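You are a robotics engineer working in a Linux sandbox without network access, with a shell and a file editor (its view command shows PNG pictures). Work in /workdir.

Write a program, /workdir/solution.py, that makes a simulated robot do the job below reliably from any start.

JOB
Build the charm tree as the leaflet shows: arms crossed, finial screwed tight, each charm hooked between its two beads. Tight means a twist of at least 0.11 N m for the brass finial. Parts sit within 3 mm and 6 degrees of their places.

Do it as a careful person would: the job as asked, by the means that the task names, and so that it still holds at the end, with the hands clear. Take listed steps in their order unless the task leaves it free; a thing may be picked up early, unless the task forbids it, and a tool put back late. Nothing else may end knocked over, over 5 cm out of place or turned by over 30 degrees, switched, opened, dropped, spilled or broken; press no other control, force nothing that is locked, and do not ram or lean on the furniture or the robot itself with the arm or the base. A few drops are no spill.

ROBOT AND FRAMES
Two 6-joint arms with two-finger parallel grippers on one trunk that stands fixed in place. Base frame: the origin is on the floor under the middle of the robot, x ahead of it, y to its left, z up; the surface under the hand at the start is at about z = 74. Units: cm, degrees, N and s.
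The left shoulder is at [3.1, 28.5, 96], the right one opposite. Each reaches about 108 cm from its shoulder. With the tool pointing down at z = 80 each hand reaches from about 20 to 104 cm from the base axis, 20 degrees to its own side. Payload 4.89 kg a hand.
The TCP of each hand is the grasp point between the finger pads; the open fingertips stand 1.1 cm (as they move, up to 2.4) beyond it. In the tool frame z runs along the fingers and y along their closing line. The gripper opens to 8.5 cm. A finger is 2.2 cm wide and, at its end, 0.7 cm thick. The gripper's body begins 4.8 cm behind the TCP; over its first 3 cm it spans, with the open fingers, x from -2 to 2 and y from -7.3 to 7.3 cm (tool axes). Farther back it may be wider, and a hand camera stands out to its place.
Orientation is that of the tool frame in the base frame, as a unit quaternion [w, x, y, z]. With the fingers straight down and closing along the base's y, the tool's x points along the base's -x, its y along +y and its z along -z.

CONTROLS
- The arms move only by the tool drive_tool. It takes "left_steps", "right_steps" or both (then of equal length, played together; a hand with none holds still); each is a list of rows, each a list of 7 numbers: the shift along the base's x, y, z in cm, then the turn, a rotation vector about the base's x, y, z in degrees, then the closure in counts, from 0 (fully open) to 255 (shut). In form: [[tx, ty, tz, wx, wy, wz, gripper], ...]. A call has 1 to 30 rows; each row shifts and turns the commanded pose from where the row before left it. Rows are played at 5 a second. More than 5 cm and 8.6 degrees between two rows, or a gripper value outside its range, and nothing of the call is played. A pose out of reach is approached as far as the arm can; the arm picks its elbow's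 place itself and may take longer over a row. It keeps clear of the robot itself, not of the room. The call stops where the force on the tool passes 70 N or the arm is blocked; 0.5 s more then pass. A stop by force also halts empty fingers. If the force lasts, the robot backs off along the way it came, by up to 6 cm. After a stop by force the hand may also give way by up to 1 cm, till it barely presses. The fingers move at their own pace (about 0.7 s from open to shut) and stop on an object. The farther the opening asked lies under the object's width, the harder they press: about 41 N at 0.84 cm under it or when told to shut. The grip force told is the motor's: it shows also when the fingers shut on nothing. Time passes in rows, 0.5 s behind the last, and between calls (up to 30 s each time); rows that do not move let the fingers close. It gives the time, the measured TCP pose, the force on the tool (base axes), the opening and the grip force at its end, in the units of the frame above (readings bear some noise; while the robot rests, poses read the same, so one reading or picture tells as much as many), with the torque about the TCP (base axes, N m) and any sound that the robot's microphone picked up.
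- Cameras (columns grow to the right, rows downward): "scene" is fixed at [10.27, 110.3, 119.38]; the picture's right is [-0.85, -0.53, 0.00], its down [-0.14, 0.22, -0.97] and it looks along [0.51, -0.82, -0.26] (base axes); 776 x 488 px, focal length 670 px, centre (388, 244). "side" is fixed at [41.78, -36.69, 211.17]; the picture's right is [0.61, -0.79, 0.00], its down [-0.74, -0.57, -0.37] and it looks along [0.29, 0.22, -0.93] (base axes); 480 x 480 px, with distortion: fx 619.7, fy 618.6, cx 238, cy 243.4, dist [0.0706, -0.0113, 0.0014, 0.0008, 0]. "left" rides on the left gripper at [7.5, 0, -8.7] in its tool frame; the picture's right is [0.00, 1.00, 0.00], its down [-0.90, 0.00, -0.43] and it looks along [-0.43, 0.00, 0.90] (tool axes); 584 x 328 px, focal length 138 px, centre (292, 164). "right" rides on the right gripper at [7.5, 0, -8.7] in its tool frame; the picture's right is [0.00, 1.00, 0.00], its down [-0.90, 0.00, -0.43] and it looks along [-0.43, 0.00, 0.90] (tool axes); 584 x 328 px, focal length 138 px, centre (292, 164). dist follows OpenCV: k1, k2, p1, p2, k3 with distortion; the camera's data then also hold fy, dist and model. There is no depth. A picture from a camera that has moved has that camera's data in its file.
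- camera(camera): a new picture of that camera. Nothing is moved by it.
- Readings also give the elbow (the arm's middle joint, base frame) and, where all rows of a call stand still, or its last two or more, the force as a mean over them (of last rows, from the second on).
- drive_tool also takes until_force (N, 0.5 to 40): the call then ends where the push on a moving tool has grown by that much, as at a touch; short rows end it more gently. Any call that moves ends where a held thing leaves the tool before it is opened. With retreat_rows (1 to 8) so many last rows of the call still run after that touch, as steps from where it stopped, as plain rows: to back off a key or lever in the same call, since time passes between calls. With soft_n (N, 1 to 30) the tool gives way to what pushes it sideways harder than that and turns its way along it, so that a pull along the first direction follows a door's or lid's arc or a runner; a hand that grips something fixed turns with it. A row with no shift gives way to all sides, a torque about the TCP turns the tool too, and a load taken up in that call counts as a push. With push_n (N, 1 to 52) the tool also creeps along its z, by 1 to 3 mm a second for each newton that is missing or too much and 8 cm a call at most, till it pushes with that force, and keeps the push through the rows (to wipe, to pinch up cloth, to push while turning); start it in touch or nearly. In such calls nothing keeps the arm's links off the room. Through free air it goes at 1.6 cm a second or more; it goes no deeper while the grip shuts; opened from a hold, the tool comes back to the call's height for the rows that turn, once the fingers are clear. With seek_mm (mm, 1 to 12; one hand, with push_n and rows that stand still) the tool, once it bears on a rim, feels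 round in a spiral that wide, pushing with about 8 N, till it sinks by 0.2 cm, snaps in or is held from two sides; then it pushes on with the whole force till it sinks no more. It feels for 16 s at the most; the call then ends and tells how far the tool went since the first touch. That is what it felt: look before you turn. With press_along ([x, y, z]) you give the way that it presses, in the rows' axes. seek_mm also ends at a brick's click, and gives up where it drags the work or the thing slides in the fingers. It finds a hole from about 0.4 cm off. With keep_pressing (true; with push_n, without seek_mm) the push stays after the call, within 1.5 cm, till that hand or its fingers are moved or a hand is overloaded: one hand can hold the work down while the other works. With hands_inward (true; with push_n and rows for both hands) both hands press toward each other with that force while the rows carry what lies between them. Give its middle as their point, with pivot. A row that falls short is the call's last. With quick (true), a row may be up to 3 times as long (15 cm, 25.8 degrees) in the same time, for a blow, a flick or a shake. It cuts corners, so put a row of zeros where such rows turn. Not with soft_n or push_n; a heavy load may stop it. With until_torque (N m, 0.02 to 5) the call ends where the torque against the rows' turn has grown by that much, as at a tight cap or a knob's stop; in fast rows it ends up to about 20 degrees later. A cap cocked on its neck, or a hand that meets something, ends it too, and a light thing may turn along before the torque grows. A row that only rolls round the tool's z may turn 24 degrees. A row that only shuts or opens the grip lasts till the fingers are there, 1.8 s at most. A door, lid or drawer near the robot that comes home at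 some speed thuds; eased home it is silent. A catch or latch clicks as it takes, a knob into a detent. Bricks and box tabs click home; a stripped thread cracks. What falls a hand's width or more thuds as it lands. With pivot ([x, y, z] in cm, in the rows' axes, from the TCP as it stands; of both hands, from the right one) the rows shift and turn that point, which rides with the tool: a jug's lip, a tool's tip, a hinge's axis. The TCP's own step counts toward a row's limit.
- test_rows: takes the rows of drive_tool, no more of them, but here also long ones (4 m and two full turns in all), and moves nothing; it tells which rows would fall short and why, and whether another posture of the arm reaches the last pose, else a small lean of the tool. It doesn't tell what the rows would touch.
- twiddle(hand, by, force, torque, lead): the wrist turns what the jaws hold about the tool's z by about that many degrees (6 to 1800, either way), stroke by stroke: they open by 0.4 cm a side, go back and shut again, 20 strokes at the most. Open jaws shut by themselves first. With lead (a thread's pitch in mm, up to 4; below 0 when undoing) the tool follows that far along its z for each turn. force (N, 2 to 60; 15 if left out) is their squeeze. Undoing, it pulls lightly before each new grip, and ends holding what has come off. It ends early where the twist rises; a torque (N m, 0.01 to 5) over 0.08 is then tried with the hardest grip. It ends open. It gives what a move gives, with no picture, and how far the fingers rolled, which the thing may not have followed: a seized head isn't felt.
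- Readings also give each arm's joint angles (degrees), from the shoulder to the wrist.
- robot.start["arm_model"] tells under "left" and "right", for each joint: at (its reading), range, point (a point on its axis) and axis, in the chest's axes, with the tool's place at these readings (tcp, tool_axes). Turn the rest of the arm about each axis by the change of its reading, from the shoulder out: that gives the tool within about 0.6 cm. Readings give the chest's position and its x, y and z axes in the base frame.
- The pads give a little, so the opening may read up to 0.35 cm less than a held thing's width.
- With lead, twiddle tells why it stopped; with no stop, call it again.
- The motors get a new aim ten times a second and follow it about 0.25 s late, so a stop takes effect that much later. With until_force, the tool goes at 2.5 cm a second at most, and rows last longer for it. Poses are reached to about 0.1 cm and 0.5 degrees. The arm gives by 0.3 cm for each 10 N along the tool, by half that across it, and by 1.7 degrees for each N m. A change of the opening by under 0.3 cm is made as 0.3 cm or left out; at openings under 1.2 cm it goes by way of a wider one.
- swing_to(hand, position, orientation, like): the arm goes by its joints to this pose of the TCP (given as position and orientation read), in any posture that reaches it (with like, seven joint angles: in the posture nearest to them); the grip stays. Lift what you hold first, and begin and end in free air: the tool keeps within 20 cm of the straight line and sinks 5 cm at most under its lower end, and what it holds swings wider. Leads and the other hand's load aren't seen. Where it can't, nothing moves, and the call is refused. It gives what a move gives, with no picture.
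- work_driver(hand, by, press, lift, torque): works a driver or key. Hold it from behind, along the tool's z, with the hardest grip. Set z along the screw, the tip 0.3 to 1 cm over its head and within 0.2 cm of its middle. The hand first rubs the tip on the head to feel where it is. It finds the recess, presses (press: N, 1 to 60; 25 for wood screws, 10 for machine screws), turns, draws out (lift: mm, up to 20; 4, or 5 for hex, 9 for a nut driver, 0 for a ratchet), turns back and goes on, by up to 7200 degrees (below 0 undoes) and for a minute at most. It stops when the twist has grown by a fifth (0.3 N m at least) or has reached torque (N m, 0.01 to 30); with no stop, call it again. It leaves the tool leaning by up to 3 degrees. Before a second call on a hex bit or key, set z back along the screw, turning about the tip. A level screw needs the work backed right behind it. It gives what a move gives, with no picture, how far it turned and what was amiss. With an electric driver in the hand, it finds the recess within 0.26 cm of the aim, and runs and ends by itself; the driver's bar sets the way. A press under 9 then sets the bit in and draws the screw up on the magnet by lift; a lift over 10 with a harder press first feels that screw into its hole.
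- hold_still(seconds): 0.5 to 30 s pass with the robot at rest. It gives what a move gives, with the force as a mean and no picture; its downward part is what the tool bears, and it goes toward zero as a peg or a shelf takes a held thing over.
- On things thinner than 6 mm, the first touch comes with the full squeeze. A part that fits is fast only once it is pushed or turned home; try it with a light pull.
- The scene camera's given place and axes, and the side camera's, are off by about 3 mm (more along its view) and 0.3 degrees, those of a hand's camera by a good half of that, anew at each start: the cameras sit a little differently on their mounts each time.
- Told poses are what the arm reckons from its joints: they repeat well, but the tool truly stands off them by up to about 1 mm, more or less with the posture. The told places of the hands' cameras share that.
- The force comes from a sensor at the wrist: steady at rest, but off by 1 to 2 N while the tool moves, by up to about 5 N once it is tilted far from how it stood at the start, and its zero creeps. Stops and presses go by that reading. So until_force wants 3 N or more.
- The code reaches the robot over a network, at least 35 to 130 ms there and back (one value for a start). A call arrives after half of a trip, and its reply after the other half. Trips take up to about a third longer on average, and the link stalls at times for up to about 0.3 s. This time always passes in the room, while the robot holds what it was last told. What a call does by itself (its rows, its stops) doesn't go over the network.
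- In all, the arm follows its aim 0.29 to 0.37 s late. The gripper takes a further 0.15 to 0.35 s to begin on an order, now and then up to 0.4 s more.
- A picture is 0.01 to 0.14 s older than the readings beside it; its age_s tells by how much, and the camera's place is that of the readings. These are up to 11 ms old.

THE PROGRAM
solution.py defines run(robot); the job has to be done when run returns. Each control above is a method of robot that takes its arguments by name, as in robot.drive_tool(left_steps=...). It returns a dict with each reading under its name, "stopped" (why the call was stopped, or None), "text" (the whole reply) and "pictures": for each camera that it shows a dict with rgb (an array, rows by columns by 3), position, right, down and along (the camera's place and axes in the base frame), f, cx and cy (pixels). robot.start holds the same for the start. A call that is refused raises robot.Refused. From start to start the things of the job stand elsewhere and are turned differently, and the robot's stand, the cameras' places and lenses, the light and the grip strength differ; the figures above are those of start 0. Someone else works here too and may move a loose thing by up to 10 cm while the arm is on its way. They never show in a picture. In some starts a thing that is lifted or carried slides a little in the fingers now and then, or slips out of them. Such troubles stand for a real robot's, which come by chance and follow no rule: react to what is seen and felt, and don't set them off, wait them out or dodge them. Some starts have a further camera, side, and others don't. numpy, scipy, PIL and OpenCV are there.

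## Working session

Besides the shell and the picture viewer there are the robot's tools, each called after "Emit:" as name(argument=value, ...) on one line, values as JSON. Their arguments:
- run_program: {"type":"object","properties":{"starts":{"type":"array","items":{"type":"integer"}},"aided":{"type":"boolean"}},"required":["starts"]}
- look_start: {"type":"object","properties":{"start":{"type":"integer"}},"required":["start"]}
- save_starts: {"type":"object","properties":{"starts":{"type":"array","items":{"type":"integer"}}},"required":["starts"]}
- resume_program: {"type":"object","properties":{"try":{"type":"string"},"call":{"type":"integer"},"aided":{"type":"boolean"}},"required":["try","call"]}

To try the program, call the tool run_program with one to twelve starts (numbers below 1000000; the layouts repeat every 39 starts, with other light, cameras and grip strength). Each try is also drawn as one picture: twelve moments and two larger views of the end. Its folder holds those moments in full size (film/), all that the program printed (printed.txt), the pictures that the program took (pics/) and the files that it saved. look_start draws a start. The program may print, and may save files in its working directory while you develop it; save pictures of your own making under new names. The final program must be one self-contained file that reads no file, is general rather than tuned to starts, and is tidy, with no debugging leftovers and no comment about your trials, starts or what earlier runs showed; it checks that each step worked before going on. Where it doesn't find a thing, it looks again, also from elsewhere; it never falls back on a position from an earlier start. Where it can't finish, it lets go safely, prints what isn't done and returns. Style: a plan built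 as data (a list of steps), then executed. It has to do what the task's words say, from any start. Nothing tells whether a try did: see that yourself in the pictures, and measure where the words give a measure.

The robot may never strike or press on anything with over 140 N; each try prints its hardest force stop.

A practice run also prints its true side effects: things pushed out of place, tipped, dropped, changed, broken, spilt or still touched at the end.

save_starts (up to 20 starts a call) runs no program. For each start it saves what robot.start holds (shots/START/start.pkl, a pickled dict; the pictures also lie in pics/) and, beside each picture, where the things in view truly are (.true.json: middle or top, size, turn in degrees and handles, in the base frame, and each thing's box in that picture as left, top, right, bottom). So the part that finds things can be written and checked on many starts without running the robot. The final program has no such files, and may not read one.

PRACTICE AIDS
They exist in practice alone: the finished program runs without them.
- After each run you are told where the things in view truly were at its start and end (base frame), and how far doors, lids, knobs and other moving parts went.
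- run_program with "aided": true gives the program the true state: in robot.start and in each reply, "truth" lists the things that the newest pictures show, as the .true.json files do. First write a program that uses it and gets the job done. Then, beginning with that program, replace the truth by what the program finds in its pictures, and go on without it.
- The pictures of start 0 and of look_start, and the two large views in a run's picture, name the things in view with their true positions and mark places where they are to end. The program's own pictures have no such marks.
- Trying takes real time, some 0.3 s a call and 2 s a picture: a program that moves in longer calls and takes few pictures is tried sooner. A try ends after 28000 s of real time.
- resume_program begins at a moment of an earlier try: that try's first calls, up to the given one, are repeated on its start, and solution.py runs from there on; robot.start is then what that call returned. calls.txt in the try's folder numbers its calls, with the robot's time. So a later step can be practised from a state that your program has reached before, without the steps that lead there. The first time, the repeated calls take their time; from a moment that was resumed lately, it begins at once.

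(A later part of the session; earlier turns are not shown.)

```bash
cd /workdir && cat src/d_bench.py src/g_robot.py src/y_plan.py
```

```text
# ---------------------------------------------------------------------------------------------------
# The bench: what stands where, and the choice of grips and of the tree's site
# ---------------------------------------------------------------------------------------------------

Transfer = namedtuple('Transfer', 'cost hand thing grip goal')

BULKY = ('foot', 'mast block', 'charm block')
OPEN_TO_TAKE, OPEN_TO_LEAVE = 2.0, 1.2
BACK_OFF, LIFT = 6.0, 3.2
TREE_HEIGHT = 26.5


def strain(hand, poses, width, obstacles, edge, load=None):
    """How awkward a short run of tool poses is: 0 when easy, infinite when it cannot be done."""
    angles = ARMS[hand].joints(poses)
    if np.isnan(angles).any() or abs(np.diff(angles, axis=0)).max(initial=0) > 45:
        return np.inf
    spare = ARMS[hand].room(angles, width, obstacles, edge, load).min()
    if spare < 0:
        return np.inf
    margin = np.minimum(angles - JOINT_LOW, JOINT_HIGH - angles).min(0)
    return 1.5 * max(0, 1 - spare) + np.maximum(0, 1 - margin / 18).sum()


def gripping(thing, grip):
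    """The tool's pose to take a thing; one taken askew turns square as the fingers shut."""
    return thing.pose @ turn(z=grip.askew) @ grip.pose


def way_in(pose):
    return [pose @ shift(z=-back) for back in (BACK_OFF, BACK_OFF / 2, 0)]


def sinking(*heights):
    """A way down onto a goal, as shifts in the base frame."""
    return [shift(z=height) for height in heights]


def on_way(goal, offset):
    """A goal shifted by an offset, whose z is upward and whose x and y go with the goal's heading."""
    level = turn(z=heading(goal))
    return shift(*place(level, offset[:3, 3])) @ goal


SETTING = sinking(1.5, 0.6, 0)


class Bench:
    """The things seen on the table, the x of its near edge and the y of its ends."""

    def __init__(self, things=(), edge=50.0, ends=(-90.0, 90.0)):
        self.things, self.edge, self.ends = list(things), edge, ends

    def all(self, kind):
        return [thing for thing in self.things if thing.kind == kind]

    def loose(self, kind):
        return [thing for thing in self.all(kind) if thing.seat is None]

    def tree(self):
        return [thing for thing in self.things if thing.seat is not None]

    def missing(self):
        """The kind of each thing that should be there and is not."""
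        return [kind for kind, count in STOCK.items() for _ in range(count - len(self.all(kind)))]

    def balls(self, without=()):
        return np.vstack([thing.balls() for thing in self.things if thing not in without] + [(0, 0, 0, 0)])

    def taking(self, hand, thing, grip):
        """The strain of reaching for a thing and lifting it."""
        pose = gripping(thing, grip)
        return strain(hand, way_in(pose) + [shift(z=LIFT) @ pose], grip.width + OPEN_TO_TAKE, self.balls(), self.edge)

    def leaving(self, hand, thing, grip, goal, way):
        """The strain of bringing a thing along a way to a goal, letting go and backing off."""
        course = [on_way(goal, offset) for offset in way]
        poses, others = [pose @ grip.pose for pose in course], self.balls([thing])
        cost = strain(hand, poses[:-1], grip.width, others, self.edge)
        if cost < np.inf:
            cost = max(cost, strain(hand, way_in(poses[-1]), grip.width + OPEN_TO_LEAVE,
                                    np.vstack([others, thing.balls(course[-1])]), self.edge))
            loose = self.balls([thing] + self.tree())
            if min(apart(thing.balls(pose), loose) for pose in course) < 0.4:
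                return np.inf
        return cost

    def transfers(self, things, goals, way, rescue=False, held=None):
        """The ways to bring one of the things to one of the goals, given as (pose, cost); the easiest first.

        Each is judged by its joint travel first, and more closely only once it heads the queue.
        """
        queue, taking = [], {}
        for hand, thing in product([held.hand] if held else HANDS, things if goals else []):
            grips = [held.grip] if held else [*thing.model.grips, *(thing.rescues() if rescue else [])]
            arrivals = np.array([on_way(goal, way[0]) for goal, _ in goals])
            for grip in grips:
                start = ARMS[hand].joints(gripping(thing, grip), 12 if held else 0)
                if not np.isnan(start).any():
                    ends = ARMS[hand].joints(arrivals @ grip.pose)
                    costs = (norm((ends - start) * JOINT_TRAVEL, axis=1) + 0.15 * abs(ends[:, 5])) / 100 + grip.cost
                    for k in np.flatnonzero(np.isfinite(costs)):
                        queue.append((costs[k] + goals[k][1], len(queue), bool(held), hand, thing, grip, goals[k][0]))
        heapq.heapify(queue)
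        while queue:
            cost, number, stage, *choice = heapq.heappop(queue)
            key = choice[0], choice[1], id(choice[2])
            if stage == 2:
                yield Transfer(cost, *choice)
                continue
            if stage == 0 and key not in taking:
                taking[key] = self.taking(*choice[:3])
            cost += self.leaving(*choice, way) if stage else taking[key]
            if cost < np.inf:
                heapq.heappush(queue, (cost, number, stage + 1, *choice))

    def free_spots(self, radius, without, liking, count, keep_off=np.zeros((0, 4))):
        """Up to count well-spread (cost, x, y) with room for a disc, the best liked first."""
        others = np.vstack([self.balls(without), keep_off])
        spots, chosen = [], []
        for x, y in product(np.arange(self.edge + radius + 2, self.edge + 33, 1.5), np.arange(-48, 48, 1.5)):
            room = (norm(others[:, :2] - (x, y), axis=1) - others[:, 3]).min() - radius
            if room > 1.0:
                spots.append((liking(x, y) + 2 * max(0, 1 - room / 5), x, y))
        for cost, x, y in sorted(spots):
            if len(chosen) < count and all(np.hypot(x - u, y - v) > 4 for _, u, v in chosen):
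                chosen.append((cost, x, y))
        return chosen

    def in_the_way(self, site):
        """The small loose parts that stand on a site for the tree, or too close to it."""
        return [thing for thing in self.loose('spacer') + self.loose('finial') if gap(thing.pose, site) < 10.5]

    def neighbours(self, thing):
        """The loose parts that may keep the fingers from a thing, the nearest first."""
        gaps = {each: apart(each.balls(), thing.balls()) for each in self.things
                if each is not thing and each.seat is None and each.kind not in BULKY}
        return sorted((each for each in gaps if gaps[each] < 4), key=gaps.get)

    def resting_places(self, thing, site):
        """Goals on the bare table for a part, to either side of the tree's site.

        As a last resort, one that has fallen is only moved to open ground, and stays the way up that it is.
        """
        stands = [(stand, 0.3 * rank) for rank, stand in enumerate(thing.model.stands)]
        if lean(thing.pose) > 30:
            attitude = shift(*-thing.middle()) @ thing.pose
            balls = thing.balls(attitude)
            stands.append((shift(z=(balls[:, 3] - balls[:, 2]).max()) @ attitude, 8))
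        keep_off = np.array([(*site[:3, 3], 13.0)])
        others, goals = np.vstack([self.balls([thing]), keep_off]), []
        spots = [spot for side in (-22, 22) for spot in self.free_spots(
            4, [thing], lambda x, y: np.hypot(max(x - 68, 0), 0.5 * (y - side)) / 10, 4, keep_off)]
        for (cost, x, y), yaw, (stand, penalty) in product(set(spots), range(0, 360, 30), stands):
            goal = shift(x, y, TABLE) @ turn(z=yaw) @ stand
            balls = thing.balls(goal)
            if apart(balls, others) > 1.5 and balls[:, 0].min() > self.edge + 2:
                goals.append((goal, cost + penalty))
        return goals

    def stopovers(self, thing, site, goals, way):
        """The few resting places that a part can be brought to, and taken from again to one of the goals."""
        good, tried = [], []
        for transfer in self.transfers([thing], self.resting_places(thing, site), SETTING, rescue=True):
            if len(good) == 6 or len(tried) == 60:
                break
            if not any(transfer.goal is goal for goal, _ in tried):
                tried.append((transfer.goal, 0))
                rested = Thing(thing.kind, transfer.goal)
                rested.settle(np.inf)
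                bench = Bench([rested if each is thing else each for each in self.things], self.edge)
                good += [(transfer.goal, onward.cost) for onward in islice(bench.transfers([rested], goals, way), 1)]
        return good or tried[:6]

    def rehearse(self, steps, site, limit):
        """What all the steps would cost with the tree at a site; infinite from the limit on."""
        bench = Bench([Thing(thing.kind, thing.pose) for thing in self.things], self.edge, self.ends)
        moves = [([thing], bench.resting_places(thing, site), SETTING, None) for thing in bench.in_the_way(site)]
        from_above = way_in(shift(*site[:2, 3], TABLE + TREE_HEIGHT) @ DOWN)
        total = 2.0 * len(moves) + 30 * (not any(ARMS[hand].reaches(from_above) for hand in HANDS))
        moves += [(step.kind, goals_for(step, site), step.way, step.seat) for step in steps if step.kind]
        for things, goals, way, seat in moves:
            best = next(bench.transfers(things if seat is None else bench.loose(things), goals, way), None)
            total += best.cost if best else 30
            if total >= limit:
                return np.inf
            if best:
                best.thing.pose, best.thing.seat = best.goal, seat
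        return total

    def choose_site(self, steps):
        """Where, and how turned, the foot should stand: well in from the table's edge, with reach to spare."""
        foot, inward = self.all('foot')[0], min(self.edge + 16, 76)

        def liking(x, y):
            here = shift(x, y, TABLE)
            return np.hypot(x - inward, 0.7 * y) / 4 + 2 * len(self.in_the_way(here)) + gap(here, foot.pose) / 30

        best, best_cost = None, 150
        small = self.loose('spacer') + self.loose('finial')
        for rank, (_, x, y) in enumerate(self.free_spots(7.2, [foot] + small, liking, 14)):
            for yaw in (-45, -90, 135, 90, 45, 0) if rank < 5 or best_cost > 45 else ():
                site = shift(x, y, TABLE) @ turn(z=yaw)
                crowding = 3 * max(0, 1 - apart(foot.balls(site), self.balls([foot] + self.in_the_way(site))) / 5)
                cost = crowding + max((inward - x) / 3, x - inward - 2, 0)
                rehearsal = self.rehearse(steps, site, best_cost - cost)
                if rehearsal < np.inf:
                    rehearsal = (rehearsal + self.rehearse(steps, shift(x=1) @ site, 150)) / 2
                cost += rehearsal
                if cost < best_cost:
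                    best, best_cost = site, cost
        return best

    def close_lookouts(self, thing, count=3):
        """Hands and poses from which to see a thing from close by and from sides well apart."""
        point, others = thing.middle(), self.balls([thing])
        obstacles = np.vstack([others, thing.balls() + (0, 0, 0, 1.5), (*point, 6.5 if 'charm' in thing.kind else 3.5)])
        options, chosen = [], []
        for hand, yaw, tilt, back in product(HANDS, range(0, 360, 24), (-25, 0, 25, 50, 70), (6, 10, 15, 21)):
            pose = shift(*point) @ turn(z=yaw) @ turn(y=-tilt) @ DOWN @ shift(z=-back)
            sight = place(pose, CAMERA) - point
            sight /= norm(sight)
            cost = strain(hand, [pose], WIDE_OPEN, obstacles, self.edge) + back / 5
            if cost < np.inf:
                hidden = apart(chain(point + 3 * sight, point + 14 * sight, 0.8), others) < 0
                options.append((cost + 4 * hidden + 4 * max(0, 0.55 - sight[2]), hand, pose, sight))
        while options and len(chosen) < count:
            chosen.append(min(options, key=lambda option: option[0] + sum(
                0.5 * (option[1] != hand) + max(0, 55 - angle(option[3], sight)) / 8 for _, hand, _, sight in chosen)))
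        return [(hand, pose) for _, hand, pose, _ in chosen]


def goals_for(step, site):
    """The poses, with their costs, in which a step's part may sit on a tree at a site.

    A hook faces as in the leaflet, and the other way only where that is out of reach.
    """
    if step.kind.endswith('charm'):
        return [(site @ step.seat, 0), (site @ step.seat @ turn(z=180), 4.0)]
    return [(site @ step.seat @ turn(z=yaw), 0) for yaw in MODELS[step.kind].turns]


# ---------------------------------------------------------------------------------------------------
# Moving and looking
# ---------------------------------------------------------------------------------------------------

Hold = namedtuple('Hold', 'hand thing grip seen')

WIDTH_PER_COUNT, SHUT = 0.0335, 255
TOUCH, BUMP = 4.0, 8.0
PARKED = {'left': shift(52, 44, 113) @ DOWN, 'right': shift(52, -44, 113) @ DOWN}
LOOKOUTS = [('right', 71, -24, 110, 0), ('right', 91, -16, 108, 15), ('left', 71, 32, 110, 0),
            ('left', 93, 34, 108, 20), ('left', 91, 12, 108, 20), ('left', 72, 6, 110, 0)]
FURTHER_LOOKOUTS = [('left', 82, 20, 108, 5), ('left', 84, 52, 108, 5), ('left', 63, 18, 108, -10),
                    ('right', 78, -6, 109, 5), ('right', 84, -42, 108, 5), ('right', 63, -12, 108, -10)]


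class Hands:
    """The robot's two hands and their cameras, with the bench that they must keep clear of."""

    def __init__(self, robot):
        self.robot, self.readings = robot, dict(robot.start)
        self.closure = dict.fromkeys(HANDS, 0)
        self.bench, self.held, self.lenses = Bench(), None, {}

    def tool(self, hand):
        w, x, y, z = self.readings[hand + '_orientation']
        pose = shift(*self.readings[hand + '_position'])
        pose[:3, :3] = Rotation.from_quat([x, y, z, w]).as_matrix()
        return pose

    def width(self, hand):
        return self.readings[hand + '_grip_width']

    def holds(self, hand):
        return self.held is not None and self.held.hand == hand

    def note(self, reply):
        """Keep a reply's readings; gives why the call was stopped, if it was."""
        self.readings.update(reply)
        if self.held:
            self.held.thing.pose = self.tool(self.held.hand) @ inv(self.held.grip.pose)
        return reply['stopped']

    def play(self, hand, poses, pause=1, **guard):
        """Drive a hand from where it truly stands through poses; gives why it stopped early, if it did."""
        poses = [self.tool(hand), *poses]
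        steps = [step_between(a, b) for a, b in zip(poses, poses[1:])] + [np.zeros(6)] * pause
        rows = [[*map(float, step), self.closure[hand]] for step in steps]
        for first in range(0, len(rows), 30):
            stopped = self.note(self.robot.drive_tool(**{hand + '_steps': rows[first:first + 30]}, **guard))
            if stopped and self.held and 'left the tool' in stopped:
                raise Setback(f'the {self.held.thing.kind} has slipped out')
            if stopped:
                return stopped
        return None

    def slide(self, hand, pose, stride=1.5, **guard):
        """A short straight move."""
        return self.play(hand, line(self.tool(hand), pose, stride), **guard)

    def open(self, hand, width=WIDE_OPEN):
        if self.holds(hand):
            self.held = None
        closure = int(np.clip((WIDE_OPEN - width) / WIDTH_PER_COUNT, 0, SHUT))
        if closure != self.closure[hand]:
            self.closure[hand] = closure
            self.play(hand, [], pause=4)

    def shut(self, hand):
        self.closure[hand] = SHUT
        self.play(hand, [], pause=5)

    def guarded(self, hand, pose):
        """A short straight move in which nothing should be met."""
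        if self.slide(hand, pose, 0.5, until_force=BUMP):
            raise Setback(f'the {hand} hand met something')

    def way(self, hand, start, goal, beside, hold=None):
        """A clear way for a hand, empty or with a hold, while the other hand stands at beside."""
        obstacles = np.vstack([self.bench.balls([hold.thing] if hold else []), ARMS[other(hand)].balls(beside)])
        if hold:
            load = hold.thing.balls(inv(hold.grip.pose))
            return ARMS[hand].route(start, goal, hold.grip.width, obstacles, self.bench.edge, load)
        return ARMS[hand].route(start, goal, self.width(hand), obstacles, self.bench.edge)

    def travel_to(self, hand, goal):
        """Bring a hand to a pose by a clear way, with a halt at each corner so that none is cut."""
        legs = self.way(hand, self.tool(hand), goal, self.tool(other(hand)), self.held if self.holds(hand) else None)
        if legs is None:
            raise Setback(f'the {hand} hand has no clear way')
        poses = [self.tool(hand)]
        for leg in legs:
            for pose, following in zip(leg, leg[1:]):
                step = step_between(poses[-1], following)
                if norm(step[:3]) > 3.6 or norm(step[3:]) > 8.0:
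                    poses += line(poses[-1], pose, 4.5, 8.4)
            if gap(poses[-1], leg[-1]) > 0.01 or leg is legs[-1]:
                poses += line(poses[-1], leg[-1], 4.5, 8.4) + [leg[-1]]
        stopped = self.play(hand, poses[1:], pause=0)
        if stopped or gap(self.tool(hand), goal) > 1.0:
            raise Setback(f'the {hand} hand did not arrive ({stopped or "out of reach"})')

    def park(self, hand):
        if gap(self.tool(hand), PARKED[hand]) > 2:
            self.travel_to(hand, PARKED[hand])

    def go(self, hand, goal):
        self.park(other(hand))
        self.travel_to(hand, goal)

    def look(self, hand):
        picture = self.robot.camera(camera=hand)['pictures'][hand]
        view = View(picture, self.tool(hand), self.width(hand))
        return view.correct(*self.lenses[hand]) if hand in self.lenses else view

    def look_around(self, lookouts):
        """Views from (hand, x, y, z, tilt) with open fingers; the first ones also calibrate the cameras."""
        views = {hand: [] for hand in HANDS}
        for hand, x, y, z, tilt in lookouts:
            self.go(hand, shift(x, y, z) @ turn(y=-tilt) @ DOWN)
            self.open(hand)
            views[hand].append(self.look(hand))
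        for hand in set(HANDS) - set(self.lenses):
            white = table_white(views[hand])
            offset = mount_offset([view.correct(white, np.zeros(3)) for view in views[hand]])
            self.lenses[hand] = white, offset
            for view in views[hand]:
                view.correct(1, offset)
        return views['left'] + views['right']


# ---------------------------------------------------------------------------------------------------
# The plan, in the leaflet's order. A step has an action, the kind of part, the step whose part carries
# it, its seat in the tree's frame, the way to that seat, and the places (up, aside) from the start of
# that way at which the hand stops to look.
# ---------------------------------------------------------------------------------------------------

Step = namedtuple('Step', 'name action kind on seat way looks', defaults=(None,) * 5)

LOWER, UPPER = shift(z=16.1), shift(z=21.5) @ turn(z=90)
HOOKING = [shift(-4, 0, 2.4), shift(-0.7, 0, 2.4), shift(-0.25, 0, 1.95), shift(0, 0, 1.4), shift(0, 0, 0.1)]
BESIDE, ABOVE = [(0, 3.5)], [(3, 0), (0, 0)]


def hanging(name, colour, arm, along):
    """The step that hangs a charm so far along an arm."""
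    hub, facing = {'lower arm': (LOWER, 90), 'upper arm': (UPPER, -90)}[arm]
    return Step(name, Job.hang, colour + ' charm', arm, hub @ shift(along, 0, 0.33) @ turn(z=facing), HOOKING, [(0, 0)])


PLAN = [
    Step('foot', Job.stand_foot, 'foot', None, np.eye(4), SETTING),
    Step('mast', Job.put_on, 'mast', 'foot', shift(z=1.7), sinking(3.2, 1.9, 0), ABOVE),
    Step('lower arm', Job.put_on, 'arm', 'mast', LOWER, sinking(9.0, 6.65, 1.0), BESIDE),
    Step('spacer', Job.put_on, 'spacer', 'mast', shift(z=17.5), sinking(7.6, 5.25, 0), BESIDE),
    Step('upper arm', Job.put_on, 'arm', 'mast', UPPER, sinking(3.6, 1.25, 0), BESIDE),
    Step('finial', Job.put_on, 'finial', 'mast', shift(z=23.5), sinking(1.6, 0.5, 0), BESIDE),
    Step('finial tight', Job.screw_down, on='finial', seat=shift(z=22.9)),
    hanging('first yellow charm', 'yellow', 'lower arm', -GAPS[0]),
    hanging('second yellow charm', 'yellow', 'lower arm', GAPS[0]),
    hanging('first red charm', 'red', 'lower arm', -GAPS[1]),
    hanging('second red charm', 'red', 'lower arm', GAPS[1]),
    hanging('first green charm', 'green', 'upper arm', GAPS[0]),
    hanging('second green charm', 'green', 'upper arm', -GAPS[0]),
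    hanging('first blue charm', 'blue', 'upper arm', GAPS[1]),
    hanging('second blue charm', 'blue', 'upper arm', -GAPS[1]),
    Step('inspection', Job.inspect, on='foot'),
]


def run(robot):
    job = Job(robot, PLAN)
    job.carry_out()
    undone = [step.name for step in job.undone()]
    print('Not done: ' + ', '.join(undone) if undone else 'The charm tree is built.')
```

```bash
cd /workdir && cat src/h_job.py
```

```text
# ---------------------------------------------------------------------------------------------------
# Keeping track of the things on the table
# ---------------------------------------------------------------------------------------------------

class Watch(Hands):
    """The hands as observers. handled is the part last reached for, whose pose a setback puts in doubt."""

    def __init__(self, robot):
        super().__init__(robot)
        self.handled = None

    def survey(self):
        """Look over the whole table, and then from close by at each part that is not plainly where it was."""
        views, former = self.look_around(LOOKOUTS), self.bench.things
        fresh = Bench((), *table_span(views))
        tree = [thing for thing in self.bench.tree() if thing is not self.handled]
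        fresh.things = still_built(tree, views, fresh) if tree else []
        take_stock(views, fresh)
        if fresh.missing():
            views += self.look_around(FURTHER_LOOKOUTS)
            take_stock(views, fresh)
        sure, unsure = Bench((), fresh.edge, fresh.ends), []
        for thing in fresh.things:
            same = [old for old in former if old.kind == thing.kind and norm(old.middle() - thing.middle()) < 0.7
                    and old is not self.handled and old not in sure.things]
            if same or thing.kind in BULKY or not former:
                sure.things.append(same[0] if same else thing)
            else:
                unsure.append(thing)
        unsure = [old for old in former if old not in sure.things and old.kind in sure.missing()] + unsure
        self.bench = Bench(sure.things + unsure, sure.edge, sure.ends)
        for thing in unsure:
            if thing.kind in sure.missing() and (thing.kind.endswith('block') or self.study(thing, sure.things)):
                sure.things.append(thing)
            else:
                self.bench.things.remove(thing)
        for kind in sure.missing():
            self.seek(kind, views)

    def seek(self, kind, views):
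        """Look from close by at the few places where a missing part, maybe fallen, seems to show."""
        tried = []
        for _, thing in suspects(kind, MODELS[kind].rests, views, self.bench):
            if len(tried) < 4 and all(norm(thing.middle() - middle) > 2.0 for middle in tried):
                tried.append(thing.middle())
                if self.study(thing, self.bench.things):
                    self.bench.things.append(thing)
                    return

    def study(self, thing, things):
        """Look at a part from several sides and set its pose right; gives whether it is there at all."""
        views, expected, middle = [], thing.pose, thing.middle()
        for hand, pose in self.bench.close_lookouts(thing):
            with suppress(Setback):
                self.go(hand, pose)
                self.open(hand)
                views.append(self.look(hand))
        if len(views) < 2 or find_any_way_up(thing, views, things) < 0.2 + LEAST_MATCH[thing.kind] / 2:
            return False
        if thing.seat is not None and norm((thing.middle() - middle) / (0.7, 0.7, 1.4)) < 1:
            thing.pose = expected
        else:
            thing.seat = None
            thing.settle(0.35)
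        return True

    def locate(self, group, view, spread, **how):
        """Set right, from close by, the poses of things that should be about where they were seen."""
        before = [thing.pose for thing in group]
        fit(group, [view], self.bench.things, spread, **how)
        if gap(group[0].pose, before[0]) > 1.2 or not agrees(group[0], [view], self.bench.things):
            for thing, pose in zip(group, before):
                thing.pose = pose
            raise Setback(f'the {group[0].kind} is not where it should be')

    def locate_loose(self, thing, view):
        turning = 2 if thing.kind == 'arm' or lean(thing.pose) > 45 else 0
        self.locate([thing], view, (0.4, 0.4, 0, 0, 0, turning), frame=shift(*thing.middle()))

    def locate_tree(self, part, view, focus):
        """See where the tree stands, most exactly one part of it near a point."""
        tree = [part] + [thing for thing in self.bench.tree() if thing is not part]
        self.locate(tree, view, AS_A_TREE, frame=shift(*focus), focus=focus)
        if part.kind == 'arm':
            self.locate([part], view, (0.2, 0.2, 0.05, 0, 0.7, 1.5), frame=part.pose @ shift(z=0.7), focus=focus,
                        reaches=(3, 1.5))

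    def seen_in_hand(self, view, guess, slips=(0,)):
        """How well the held part shows, and its pose in the tool's frame, if it slid down by about one of slips.

        It keeps to the guess unless the view speaks clearly against it. A part that hangs far down from
        the fingers may also have swung in them.
        """
        thing, things = self.held.thing, self.bench.things
        upright = shift(*place(view.tool, (0, 0, 1.4))) @ turn(z=heading(view.tool @ turn(z=90)) - 90)
        spread = (0.05, 0.03, 0.4, 0.3, 0.3 if thing.kind in ('spacer', 'finial') else 1.5, 0.3)
        known, thing.pose = thing.pose, view.tool @ guess
        tried = [(1.2 * (match([thing], [view], things) or 0), guess)] if self.held.seen is not None else []

        def weigh(trust):
            tried.append((trust * (match([thing], [view], things) or 0), inv(view.tool) @ thing.pose))

        for slip in slips:
            thing.pose = shift(z=-slip) @ view.tool @ guess
            fit([thing], [view], things, spread, upright, thing.pose[:3, 3], (4, 2, 1.5))
            weigh(0.9 if slip else 1)
        if self.held.seen is not None and thing.kind.endswith(('mast', 'charm')):
            thing.pose = view.tool @ max(tried, key=lambda option: option[0])[1]
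            fit([thing], [view], things, (0.3, 0.05, 1, 0.3, 5, 0.3), upright, reaches=(4, 3, 2, 1.5, 1.5))
            weigh(0.9)
        thing.pose = known
        return max(tried, key=lambda option: option[0])

    def has_grip(self):
        return abs(self.width(self.held.hand) - self.held.grip.width) < 0.4

    def feel_grip(self):
        if not self.has_grip():
            raise Setback(f'the {self.held.thing.kind} is not rightly in the fingers')

    def regrip(self, change):
        """Allow for a change, in the tool's frame, of the held part's pose."""
        hand, thing, grip, seen = self.held
        self.held = Hold(hand, thing, grip._replace(pose=grip.pose @ inv(change)), seen)
        thing.pose = self.tool(hand) @ inv(self.held.grip.pose)

    def gauge_grip(self, view):
        """See whether the held part has slid in the fingers since it was last seen there, and allow for it."""
        self.feel_grip()
        _, thing, _, earlier = self.held
        agreement, seen = self.seen_in_hand(view, earlier, np.arange(0, thing.model.slack, 0.5))
        if agreement < LEAST_MATCH[thing.kind] / 2:
            raise Setback(f'the {thing.kind} has turned in the fingers')
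        self.held = self.held._replace(seen=seen)
        self.regrip(seen @ inv(earlier))


# ---------------------------------------------------------------------------------------------------
# The job: taking a part, bringing it to its place, and checking it there
# ---------------------------------------------------------------------------------------------------

NUDGES = sorted(((0.16 * (i + k % 2 / 2), 0.14 * k) for i in range(-4, 4) for k in range(-2, 3)),
                key=lambda nudge: np.hypot(nudge[0], 1.5 * nudge[1]))[:27]
TIGHT, PITCH = 0.2, 1.0
TRIES = 6


class Job(Watch):
    """The actions that a plan's steps can name; each raises Setback where it does not work out.

    results holds, for each step that is done, the part that it built in.
    """

    def __init__(self, robot, plan):
        super().__init__(robot)
        self.plan, self.site, self.results = plan, None, {}

    def frame(self, name):
        """The tree's frame, as given by the part that the step of this name built in."""
        part = self.results[name]
        return part.pose @ inv(part.seat)

    def tool_for(self, pose):
        """The tool's pose that gives the held part a pose."""
        return pose @ self.held.grip.pose

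    def choose(self, things, goals, way, rescue=False):
        """The easiest transfer that also has a clear way through the air, or None."""
        for transfer in islice(self.bench.transfers(things, goals, way, rescue, self.held), 8):
            _, hand, thing, grip, goal = transfer
            start = self.tool(hand) if self.held else shift(z=LIFT) @ gripping(thing, grip)
            arrival = on_way(goal, way[0]) @ grip.pose
            if self.way(hand, start, arrival, PARKED[other(hand)], Hold(hand, thing, grip, None)):
                return transfer
        return None

    def aim(self, goals, way):
        """The one of the goals that the held part is best brought to."""
        transfer = self.choose([self.held.thing], goals, way)
        if transfer is None:
            raise Setback(f'the {self.held.thing.kind} cannot be brought to its place as it is held')
        return transfer.goal

    def take(self, transfer):
        """Grip a part and lift it clear, farther if it slides on the way up."""
        _, hand, thing, grip, _ = transfer
        self.handled = thing
        self.open(hand, grip.width + OPEN_TO_TAKE)
        self.go(hand, way_in(gripping(thing, grip))[0])
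        self.locate_loose(thing, self.look(hand))
        above, _, pose = way_in(gripping(thing, grip))
        self.slide(hand, above @ shift(z=0.5))
        self.guarded(hand, pose)
        before = thing.pose
        self.locate_loose(thing, self.look(hand))
        if gap(thing.pose, before) > 0.5:
            raise Setback(f'the {thing.kind} has moved')
        self.shut(hand)
        x, _, z = place(inv(pose), self.tool(hand)[:3, 3])
        self.held = Hold(hand, thing, Grip(grip.pose @ shift(x, 0, z), grip.width), None)
        self.feel_grip()
        self.held = self.held._replace(seen=self.seen_in_hand(self.look(hand), inv(self.held.grip.pose))[1])
        height = thing.middle()[2] + LIFT
        for _ in range(3):
            if thing.middle()[2] < height - 0.3:
                self.slide(hand, shift(z=height - thing.middle()[2]) @ self.tool(hand), 0.6)
                self.gauge_grip(self.look(hand))

    def let_go(self, pose):
        """Open a little, which leaves the part in a pose, and draw the hand back."""
        hand, thing, grip, _ = self.held
        self.open(hand, max(self.width(hand), grip.width) + OPEN_TO_LEAVE)
        thing.pose = pose
        self.guarded(hand, way_in(self.tool(hand))[0])

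    def set_down(self, goals):
        """Bring the held part to one of some goals on the bare table, and see that it rests there."""
        hand, thing, *_ = self.held
        goal = self.aim(goals, SETTING)
        self.go(hand, self.tool_for(SETTING[0] @ goal))
        self.gauge_grip(self.look(hand))
        self.slide(hand, self.tool_for(SETTING[1] @ goal), 0.4, until_force=BUMP)
        self.slide(hand, self.tool_for(shift(z=-0.25) @ goal), 0.12, until_force=TOUCH)
        self.feel_grip()
        if thing.pose[2, 3] > goal[2, 3] + 0.7:
            self.slide(hand, shift(z=1.5) @ self.tool(hand), 0.5)
            raise Setback(f'there is something under the {thing.kind}')
        self.let_go(thing.pose)
        thing.settle(np.inf)
        self.locate_loose(thing, self.look(hand))

    def move(self, thing, goals):
        """Move a part to one of some goals on the bare table; gives whether there is a way to."""
        transfer = self.choose([thing], goals, SETTING, rescue=True)
        if transfer:
            self.take(transfer)
            self.set_down(goals)
        return transfer is not None

    def fetch(self, kind, goals, way):
        """Take a part so that it can be brought to one of the goals, by way of open ground if need be.

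        One that has fallen over comes first; if it is hemmed in, its neighbours are set aside.
        """
        for _ in range(5):
            things = [thing for thing in self.bench.loose(kind) if lean(thing.pose) > 10] or self.bench.loose(kind)
            transfer = self.choose(things, goals, way)
            if transfer:
                return self.take(transfer)
            if not (any(self.move(thing, self.bench.stopovers(thing, self.site, goals, way)) for thing in things)
                    or any(self.move(each, self.bench.resting_places(each, self.site))
                           for thing in things for each in self.bench.neighbours(thing))):
                break
        raise Setback(f'no {kind} is seen that can be brought to its place')

    def lower(self, pose, goal, way):
        """Lower the held part from a pose, slowly where it may touch; gives the height reached over a goal."""
        hand, thing, *_ = self.held
        _, mouth, end = (offset[2, 3] for offset in way)
        poses = []
        while (height := pose[2, 3] - goal[2, 3]) > end - 0.35:
            pose = shift(z=-0.35 if end + 0.9 < height < mouth - 0.5 else -0.12) @ pose
            poses.append(self.tool_for(pose))
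        self.play(hand, poses, until_force=TOUCH)
        self.feel_grip()
        return thing.pose[2, 3] - goal[2, 3]

    def touch_down(self, goal, way, nudge, height):
        """Bring the held part to a height, a nudge beside a goal, and lower it from there."""
        hand, thing, *_ = self.held
        aside = self.tool_for(goal)[:3, 1]
        x, y, _ = nudge @ np.array([np.cross(aside, (0, 0, 1)), aside])
        self.slide(hand, shift(z=max(goal[2, 3] + height - thing.pose[2, 3], 0)) @ self.tool(hand), 0.3, pause=0)
        self.slide(hand, self.tool_for(shift(x, y, height) @ goal), 0.4)
        return self.lower(shift(x, y, height) @ goal, goal, way)

    def sink(self, goal, way):
        """Lower the held part along a way of heights; gives whether it got down.

        A first stop may be a mere graze. Stopped again, it stands on the rim, and is lifted and tried a
        little to one side. Where the way down is too short to be judged by eye, the rim's height is felt first.
        """
        hand, thing, *_ = self.held
        clear, mouth, end = (offset[2, 3] for offset in way)
        height, down = clear - 0.5, end + min(0.8, 0.6 * (mouth - end))
        if mouth - end < 1:
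            error = self.touch_down(goal, way, (0, 0.55), height) - mouth
            self.regrip(shift(*(-error * self.tool(hand)[2, :3])))
            height = mouth + 0.4
        for nudge in NUDGES:
            reached = self.touch_down(goal, way, nudge, height)
            if reached > down:
                reached = self.lower(thing.pose, goal, way)
            if reached > end + 0.8 and abs(reached - mouth) > 0.35:
                with suppress(Setback):
                    self.gauge_grip(self.look(hand))
                reached = thing.pose[2, 3] - goal[2, 3]
            if reached < down:
                return True
            height = reached + 0.45
        self.slide(hand, shift(z=clear - reached) @ self.tool(hand), 0.5)
        return False

    def hook(self, goal, way):
        """Lead the held charm's hook over the rod and down onto it; gives whether it got there."""
        hand, thing, *_ = self.held
        corners = [self.tool_for(goal @ offset) for offset in way]
        for stretch, stride in ((corners[1:2], 0.4), (corners[2:], 0.18)):
            poses = [pose for a, b in zip([self.tool(hand)] + stretch, stretch) for pose in line(a, b, stride)]
            if self.play(hand, poses, until_force=TOUCH):
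                break
        self.feel_grip()
        if gap(thing.pose, goal) < 0.65:
            return True
        reached = np.argmin([gap(self.tool(hand), corner) for corner in corners[:-1]])
        for corner in corners[reached::-1]:
            self.slide(hand, corner, 0.3)
        return False

    def build_in(self, step, fitting):
        """Take a step's part, see it and the tree from close by, fit it on, and see that it stays."""
        self.fetch(step.kind, goals_for(step, self.frame(step.on)), step.way)
        hand, thing, *_ = self.held
        seat = inv(self.frame(step.on)) @ self.aim(goals_for(step, self.frame(step.on)), step.way)
        for _ in range(2):
            for up, aside in step.looks:
                goal = self.frame(step.on) @ seat
                over = self.tool_for(shift(z=up) @ goal @ step.way[0])
                self.go(hand, max((over @ shift(y=side) for side in (aside, -aside)), key=ARMS[hand].reaches))
                view = self.look(hand)
                self.gauge_grip(view)
                self.locate_tree(self.results[step.on], view, (goal @ step.way[1])[:3, 3])
            goal = self.frame(step.on) @ seat
            self.slide(hand, self.tool_for(goal @ step.way[0]), 0.7)
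            self.results[step.name], thing.seat = thing, seat
            if fitting(goal, step.way):
                break
            thing.seat = None
        else:
            raise Setback(f'the {thing.kind} does not go on')
        self.let_go(goal)
        self.locate([thing], self.look(hand), (0.2, 0.2, 0.2, 0, 0, 0), reaches=(3, 1.5))
        thing.pose = goal

    def stand_foot(self, step):
        """Stand the foot, square to the fingers, where the tree can be reached from all sides."""
        if not self.bench.all('foot'):
            raise Setback('the foot is not seen')
        self.site = self.bench.choose_site(self.plan)
        if self.site is None:
            raise Setback('there is no room for the tree')
        for thing in self.bench.in_the_way(self.site):
            if not self.move(thing, self.bench.resting_places(thing, self.site)):
                raise Setback(f'the {thing.kind} is in the way')
        self.fetch('foot', goals_for(step, self.site), step.way)
        foot = self.held.thing
        self.set_down(goals_for(step, self.site))
        self.results[step.name], foot.seat = foot, turn(z=90 * round(heading(inv(self.site) @ foot.pose) / 90))

    def put_on(self, step):
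        self.build_in(step, self.sink)

    def hang(self, step):
        self.build_in(step, self.hook)

    def screw_down(self, step):
        """Take the finial from straight above and turn it until the wrist feels it tight, twice over."""
        finial = self.handled = self.results[step.on]

        def effort(option):
            hand, pose, width = option[0], finial.pose @ option[1].pose, option[1].width + OPEN_TO_TAKE
            cost = strain(hand, way_in(pose), width, self.bench.balls(), self.bench.edge)
            return cost + np.nan_to_num(abs(ARMS[hand].joints(pose)[0, 5])) / 90 + gap(self.tool(hand), pose) / 50

        hand, grip = min(product(HANDS, grips_to(0.35, 2.95, AROUND, [0])), key=effort)
        self.open(hand, grip.width + OPEN_TO_TAKE)
        self.go(hand, way_in(finial.pose @ grip.pose)[0])
        self.locate_tree(finial, self.look(hand), finial.pose[:3, 3])
        above, _, pose = way_in(shift(*finial.pose[:3, 3]) @ turn(z=heading(finial.pose)) @ grip.pose)
        self.slide(hand, above @ shift(z=0.5))
        self.guarded(hand, pose)
        stops = 0
        for _ in range(7):
            reply = self.robot.twiddle(hand=hand, by=60 if stops else 720, force=15, torque=TIGHT, lead=PITCH)
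            stops = stops + 1 if 'torque asked for' in (self.note(reply) or '') else 0
            if stops == 2:
                break
        self.guarded(hand, way_in(self.tool(hand))[0])
        if stops < 2:
            raise Setback('the finial does not come tight')
        finial.pose, finial.seat = self.frame(step.on) @ step.seat, step.seat
        self.locate_tree(finial, self.look(hand), finial.pose[:3, 3])
        self.results[step.name] = finial

    def inspect(self, step):
        """Look over the finished tree."""
        self.review()
        if self.undone() == [step]:
            self.results[step.name] = self.results[step.on]

    def review(self):
        """Survey the table; a step whose part is not seen in its place is no longer done."""
        self.survey()
        self.results = {name: part for name, part in self.results.items() if part in self.bench.tree()}
        if 'foot' in self.results:
            self.site = self.frame('foot')

    def undone(self):
        return [step for step in self.plan if self.results.get(step.name) not in self.bench.tree()]

    def unload(self):
        """Empty the hands and draw them back. What is held goes onto open ground, or else straight down."""
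        if self.held:
            self.play(self.held.hand, [], pause=3)
        if self.held and self.held.thing.seat is None and self.has_grip():
            with suppress(Setback):
                self.set_down(self.bench.resting_places(self.held.thing, self.site))
        if self.held:
            hand, thing, *_ = self.held
            if thing.seat is not None:
                step = next(step for step in self.plan if self.results.get(step.name) is thing)
                self.let_go(self.frame(step.on) @ thing.seat)
            elif self.width(hand) > 0.3:
                height = (thing.balls()[:, 2] - thing.balls()[:, 3]).min() - TABLE
                self.slide(hand, shift(z=-max(height, 0)) @ self.tool(hand), 0.4, until_force=TOUCH)
                self.let_go(thing.pose)
            else:
                self.bench.things.remove(thing)
                self.let_go(thing.pose)
        for hand in HANDS:
            if gap(self.tool(hand), PARKED[hand]) > 2:
                self.slide(hand, self.tool(hand) @ shift(z=-3), 0.5, until_force=BUMP)

    def carry_out(self):
        """Do the steps in their order, each anew after a setback, and end with both hands empty and clear."""
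        mishaps, tries, upset = (Setback, self.robot.Refused), Counter(), True
        while upset or self.undone():
            name = 'looking round' if upset else self.undone()[0].name
            tries[name] += 1
            if tries[name] > TRIES:
                break
            try:
                if upset:
                    self.unload()
                    self.review()
                    tries[name], upset = 0, False
                else:
                    self.handled = None
                    self.undone()[0].action(self, self.undone()[0])
            except mishaps as mishap:
                print(f'{name}: {mishap}')
                upset = True
        with suppress(*mishaps):
            self.unload()
        for hand in HANDS:
            with suppress(*mishaps):
                self.park(hand)
```

```bash
cd /workdir && cat t_marg.py t_marg2.py t_state.py; for s in 3005 3012 3031 3009 3030; do echo == $s; cat runs/025_start$s/printed.txt; done; ls runs/025_start3005
```

```text
# how often does a small slide / turn in the fingers spoil the chosen charm transfer?
from t_sim import *
def trial(s,xyw,n=12):
    j=make(s); b=j.bench; site=shift(xyw[0],xyw[1],TABLE)@turn(z=xyw[2]); rng=np.random.default_rng(s); out=[]
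    for step in PLAN:
        if not step.kind: continue
        goals=goals_for(step,site)
        if 'charm' not in step.kind:
            t=b.loose(step.kind)[0]; t.pose,t.seat=site@step.seat,step.seat; continue
        tr=next(b.transfers(b.loose(step.kind),goals,step.way),None)
        if tr is None: out.append('none'); continue
        flips=fails=0
        for k in range(n):
            T=gripping(tr.thing,tr.grip); old=tr.thing.pose; T=shift(z=LIFT)@T
            P=shift(z=LIFT-rng.uniform(0,.8)*(k%2))@old
            pivot=T@shift(z=1.4); P=pivot@turn(y=rng.normal(0,1.5 if k%2 else .4))@inv(pivot)@P
            tr.thing.pose=P; held=Hold(tr.hand,tr.thing,tr.grip._replace(pose=inv(P)@T),None)
            S=shift(*rng.normal(0,.1,2))@site@turn(z=rng.normal(0,.7))
            r=next(b.transfers([tr.thing],goals_for(step,S),step.way,False,held),None)
            tr.thing.pose=old
            if r is None: fails+=1
            elif abs(step_between(r.goal,S@step.seat)[5])>90: flips+=1
        out.append('%.1f/%d/%d'%(tr.cost,flips,fails)); tr.thing.pose,tr.thing.seat=tr.goal,step.seat
    print(s,xyw,' '.join(out),flush=True)
if __name__=='__main__':
  for s,xyw in [(2,(76,-1.5,-45)),(2,(67.9,-3,-90)),(6,(71.4,12,-90)),(6,(67.9,9,0)),(9,(83.3,13.5,-90)),(27,(79.7,3,-90)),(28,(76,3.1,-45)),(3,(75.5,0,-45)),(3,(72.4,0,-45))]: trial(s,xyw)
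from t_sim import *
def trial(s,xyw,name):
    j=make(s); b=j.bench; site=shift(xyw[0],xyw[1],TABLE)@turn(z=xyw[2]); print('==',s,xyw,name)
    for step in PLAN:
        if not step.kind: continue
        if step.name!=name:
            t=b.loose(step.kind)[0]; t.pose,t.seat=site@step.seat,step.seat; continue
        goal=site@step.seat; thing=b.loose(step.kind)[0]
        for hand in HANDS:
            for k,grip in enumerate(thing.model.grips):
                course=[on_way(goal,o) for o in step.way]; poses=[p@grip.pose for p in course]; poses=poses[:-1]+way_in(poses[-1])
                a=ARMS[hand].joints(poses,25)
                if np.isnan(a).any(): continue
                others=b.balls([thing])
                r1=ARMS[hand].room(a[:4],grip.width,others,b.edge); r2=ARMS[hand].room(a[4:],grip.width+1.2,np.vstack([others,thing.balls(course[-1])]),b.edge)
                m=np.minimum(a-JOINT_LOW,JOINT_HIGH-a).min(0)
                if min(r1.min(),r2.min())>-0.5: print(hand,k,'tilt %.0f'%(180-lean(grip.pose)),'room',np.round(r1,2).tolist(),np.round(r2,2).tolist(),'margin',m.round(0),'take',[round(b.taking(hand,t,grip),1) for t in b.loose(step.kind)])
        break
trial(6,(71.4,12,-90),'first yellow charm'); trial(27,(79.7,3,-90),'first yellow charm'); trial(28,(76,3.1,-45),'second red charm'); trial(2,(76,-1.5,-45),'second red charm')
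import pickle
from dev import *
class FakeRobot:
    start={}
def job_at(f,other_tool=None):
    r=pickle.load(open(f,'rb'))
    j=Job(FakeRobot(),PLAN); things=[]
    for k,p,s in r['things']:
        t=Thing(k,p); t.seat=s; things.append(t)
    j.bench=Bench(things,r['edge']); j.site=r['site']; j.results={k:things[i] for k,i in r['results'].items()}; j.lenses=r['lenses']
    if r['held']:
        h=list(r['held'])+[None,None]; j.held=Hold(h[0],things[h[1]],Grip(h[2],h[3] if np.isscalar(h[3]) else r['width']),h[4])
    set_tool(j,r['hand'],r['tool'],r['width']); set_tool(j,other(r['hand']),PARKED[other(r['hand'])],8.5)
    v=View(r['picture'],r['tool'],r['width'])
    if r['hand'] in j.lenses: v.correct(*j.lenses[r['hand']])
    return j,v,r
def set_tool(j,h,T,w):
    j.readings[h+'_position']=T[:3,3]; j.readings[h+'_orientation']=Rotation.from_matrix(T[:3,:3]).as_quat(scalar_first=True); j.readings[h+'_grip_width']=w
== 3005
upper arm: the arm has slipped out
The charm tree is built.
== 3012
The charm tree is built.
== 3031
The charm tree is built.
== 3009
lower arm: the arm has slipped out
first yellow charm: the yellow charm cannot be brought to its place as it is held
first yellow charm: the yellow charm cannot be brought to its place as it is held
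The charm tree is built.
== 3030
foot: the foot has slipped out
finial: the finial has slipped out
first yellow charm: the yellow charm cannot be brought to its place as it is held
first yellow charm: the yellow charm is not where it should be
The charm tree is built.
calls.txt
film
film.png
pics
printed.txt
solution.py
```

```bash
cd /workdir && cat t_end.py t_flip.py; diff keep/src_021/d_bench.py src/d_bench.py; diff keep/src_021/h_job.py src/h_job.py; nproc
```

```text
# end state of each aided try, from the last truth seen per thing
import sys,glob,pickle,numpy as np
for d in sorted(sum([glob.glob(f'runs/{r}_*') for r in sys.argv[1:]],[])):
    for f in sorted(glob.glob(d+'/v*.pkl'))[::-1]:
        T=pickle.load(open(f,'rb'))['truth'] or []
        if sum('charm' in t['name'] and 'block' not in t['name'] for t in T)==8 and sum('arm'==t['name'][-3:] and 'charm' not in t['name'] for t in T)==2: break
    arms=sorted([t for t in T if t['name']=='beaded arm'],key=lambda t:t['centre'][2]); out=[]
    for col,a,g in (('yellow',0,5.6),('red ball',0,11.2),('green',1,5.6),('blue',1,11.2)):
        for t in T:
            if t['name'].startswith(col):
                y=np.radians(arms[a]['yaw']); v=np.subtract(t['centre'],arms[a]['centre'])
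                out.append((abs(v[0]*np.cos(y)+v[1]*np.sin(y))-g,-v[0]*np.sin(y)+v[1]*np.cos(y),(t['yaw']-arms[a]['yaw'])%180-90,t.get('tilt',0)))
    o=np.array(out); print(d[5:],f[-8:],'along',o[:,0].round(2),'across %.2f yaw %.0f tilt %.0f'%tuple(abs(o[:,1:]).max(0)))
from t_sim import *
import itertools
def plan(signs):
    p=list(PLAN)
    for k,sg in enumerate(signs):
        i=7+2*k
        if sg: p[i],p[i+1]=p[i+1],p[i]
    return p
for s,x,y in eval(sys.argv[1]):
    j=make(s); b=j.bench
    for yaw in (-45,45,-90):
        print(s,yaw,{''.join(map(str,sg)):float(round(b.rehearse(plan(sg),shift(x,y,TABLE)@turn(z=yaw),200),1)) for sg in [(0,0,0,0),(1,1,0,0),(0,0,1,1),(1,1,1,1)]},flush=True)
11a12
> TREE_HEIGHT = 26.5
180c181,182
<         total = 2.0 * len(moves)
---
>         from_above = way_in(shift(*site[:2, 3], TABLE + TREE_HEIGHT) @ DOWN)
>         total = 2.0 * len(moves) + 30 * (not any(ARMS[hand].reaches(from_above) for hand in HANDS))
192,193c194,195
<         """Where, and how turned, the foot should stand so that every step is within easy reach."""
<         foot = self.all('foot')[0]
---
>         """Where, and how turned, the foot should stand: well in from the table's edge, with reach to spare."""
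>         foot, inward = self.all('foot')[0], min(self.edge + 16, 76)
197c199
<             return np.hypot(max(x - 66, 0), 0.7 * y) / 4 + 2 * len(self.in_the_way(here)) + gap(here, foot.pose) / 30
---
>             return np.hypot(x - inward, 0.7 * y) / 4 + 2 * len(self.in_the_way(here)) + gap(here, foot.pose) / 30
202c204
<             for yaw in (-45, -90, 135, 90, 45, 0) if rank < 4 or best_cost > 45 else ():
---
>             for yaw in (-45, -90, 135, 90, 45, 0) if rank < 5 or best_cost > 45 else ():
205c207,211
<                 cost = crowding + self.rehearse(steps, site, best_cost - crowding)
---
>                 cost = crowding + max((inward - x) / 3, x - inward - 2, 0)
>                 rehearsal = self.rehearse(steps, site, best_cost - cost)
>                 if rehearsal < np.inf:
>                     rehearsal = (rehearsal + self.rehearse(steps, shift(x=1) @ site, 150)) / 2
>                 cost += rehearsal
93c93,94
<         It keeps to the guess unless the view speaks clearly against it.
---
>         It keeps to the guess unless the view speaks clearly against it. A part that hangs far down from
>         the fingers may also have swung in them.
99a101,104
> 
>         def weigh(trust):
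>             tried.append((trust * (match([thing], [view], things) or 0), inv(view.tool) @ thing.pose))
> 
103c108,112
<             tried.append(((0.9 if slip else 1) * (match([thing], [view], things) or 0), inv(view.tool) @ thing.pose))
---
>             weigh(0.9 if slip else 1)
>         if self.held.seen is not None and thing.kind.endswith(('mast', 'charm')):
>             thing.pose = view.tool @ max(tried, key=lambda option: option[0])[1]
>             fit([thing], [view], things, (0.3, 0.05, 1, 0.3, 5, 0.3), upright, reaches=(4, 3, 2, 1.5, 1.5))
>             weigh(0.9)
321c330,331
<                 self.go(hand, self.tool_for(shift(z=up) @ goal @ step.way[0]) @ shift(y=aside))
---
>                 over = self.tool_for(shift(z=up) @ goal @ step.way[0])
>                 self.go(hand, max((over @ shift(y=side) for side in (aside, -aside)), key=ARMS[hand].reaches))
2
```

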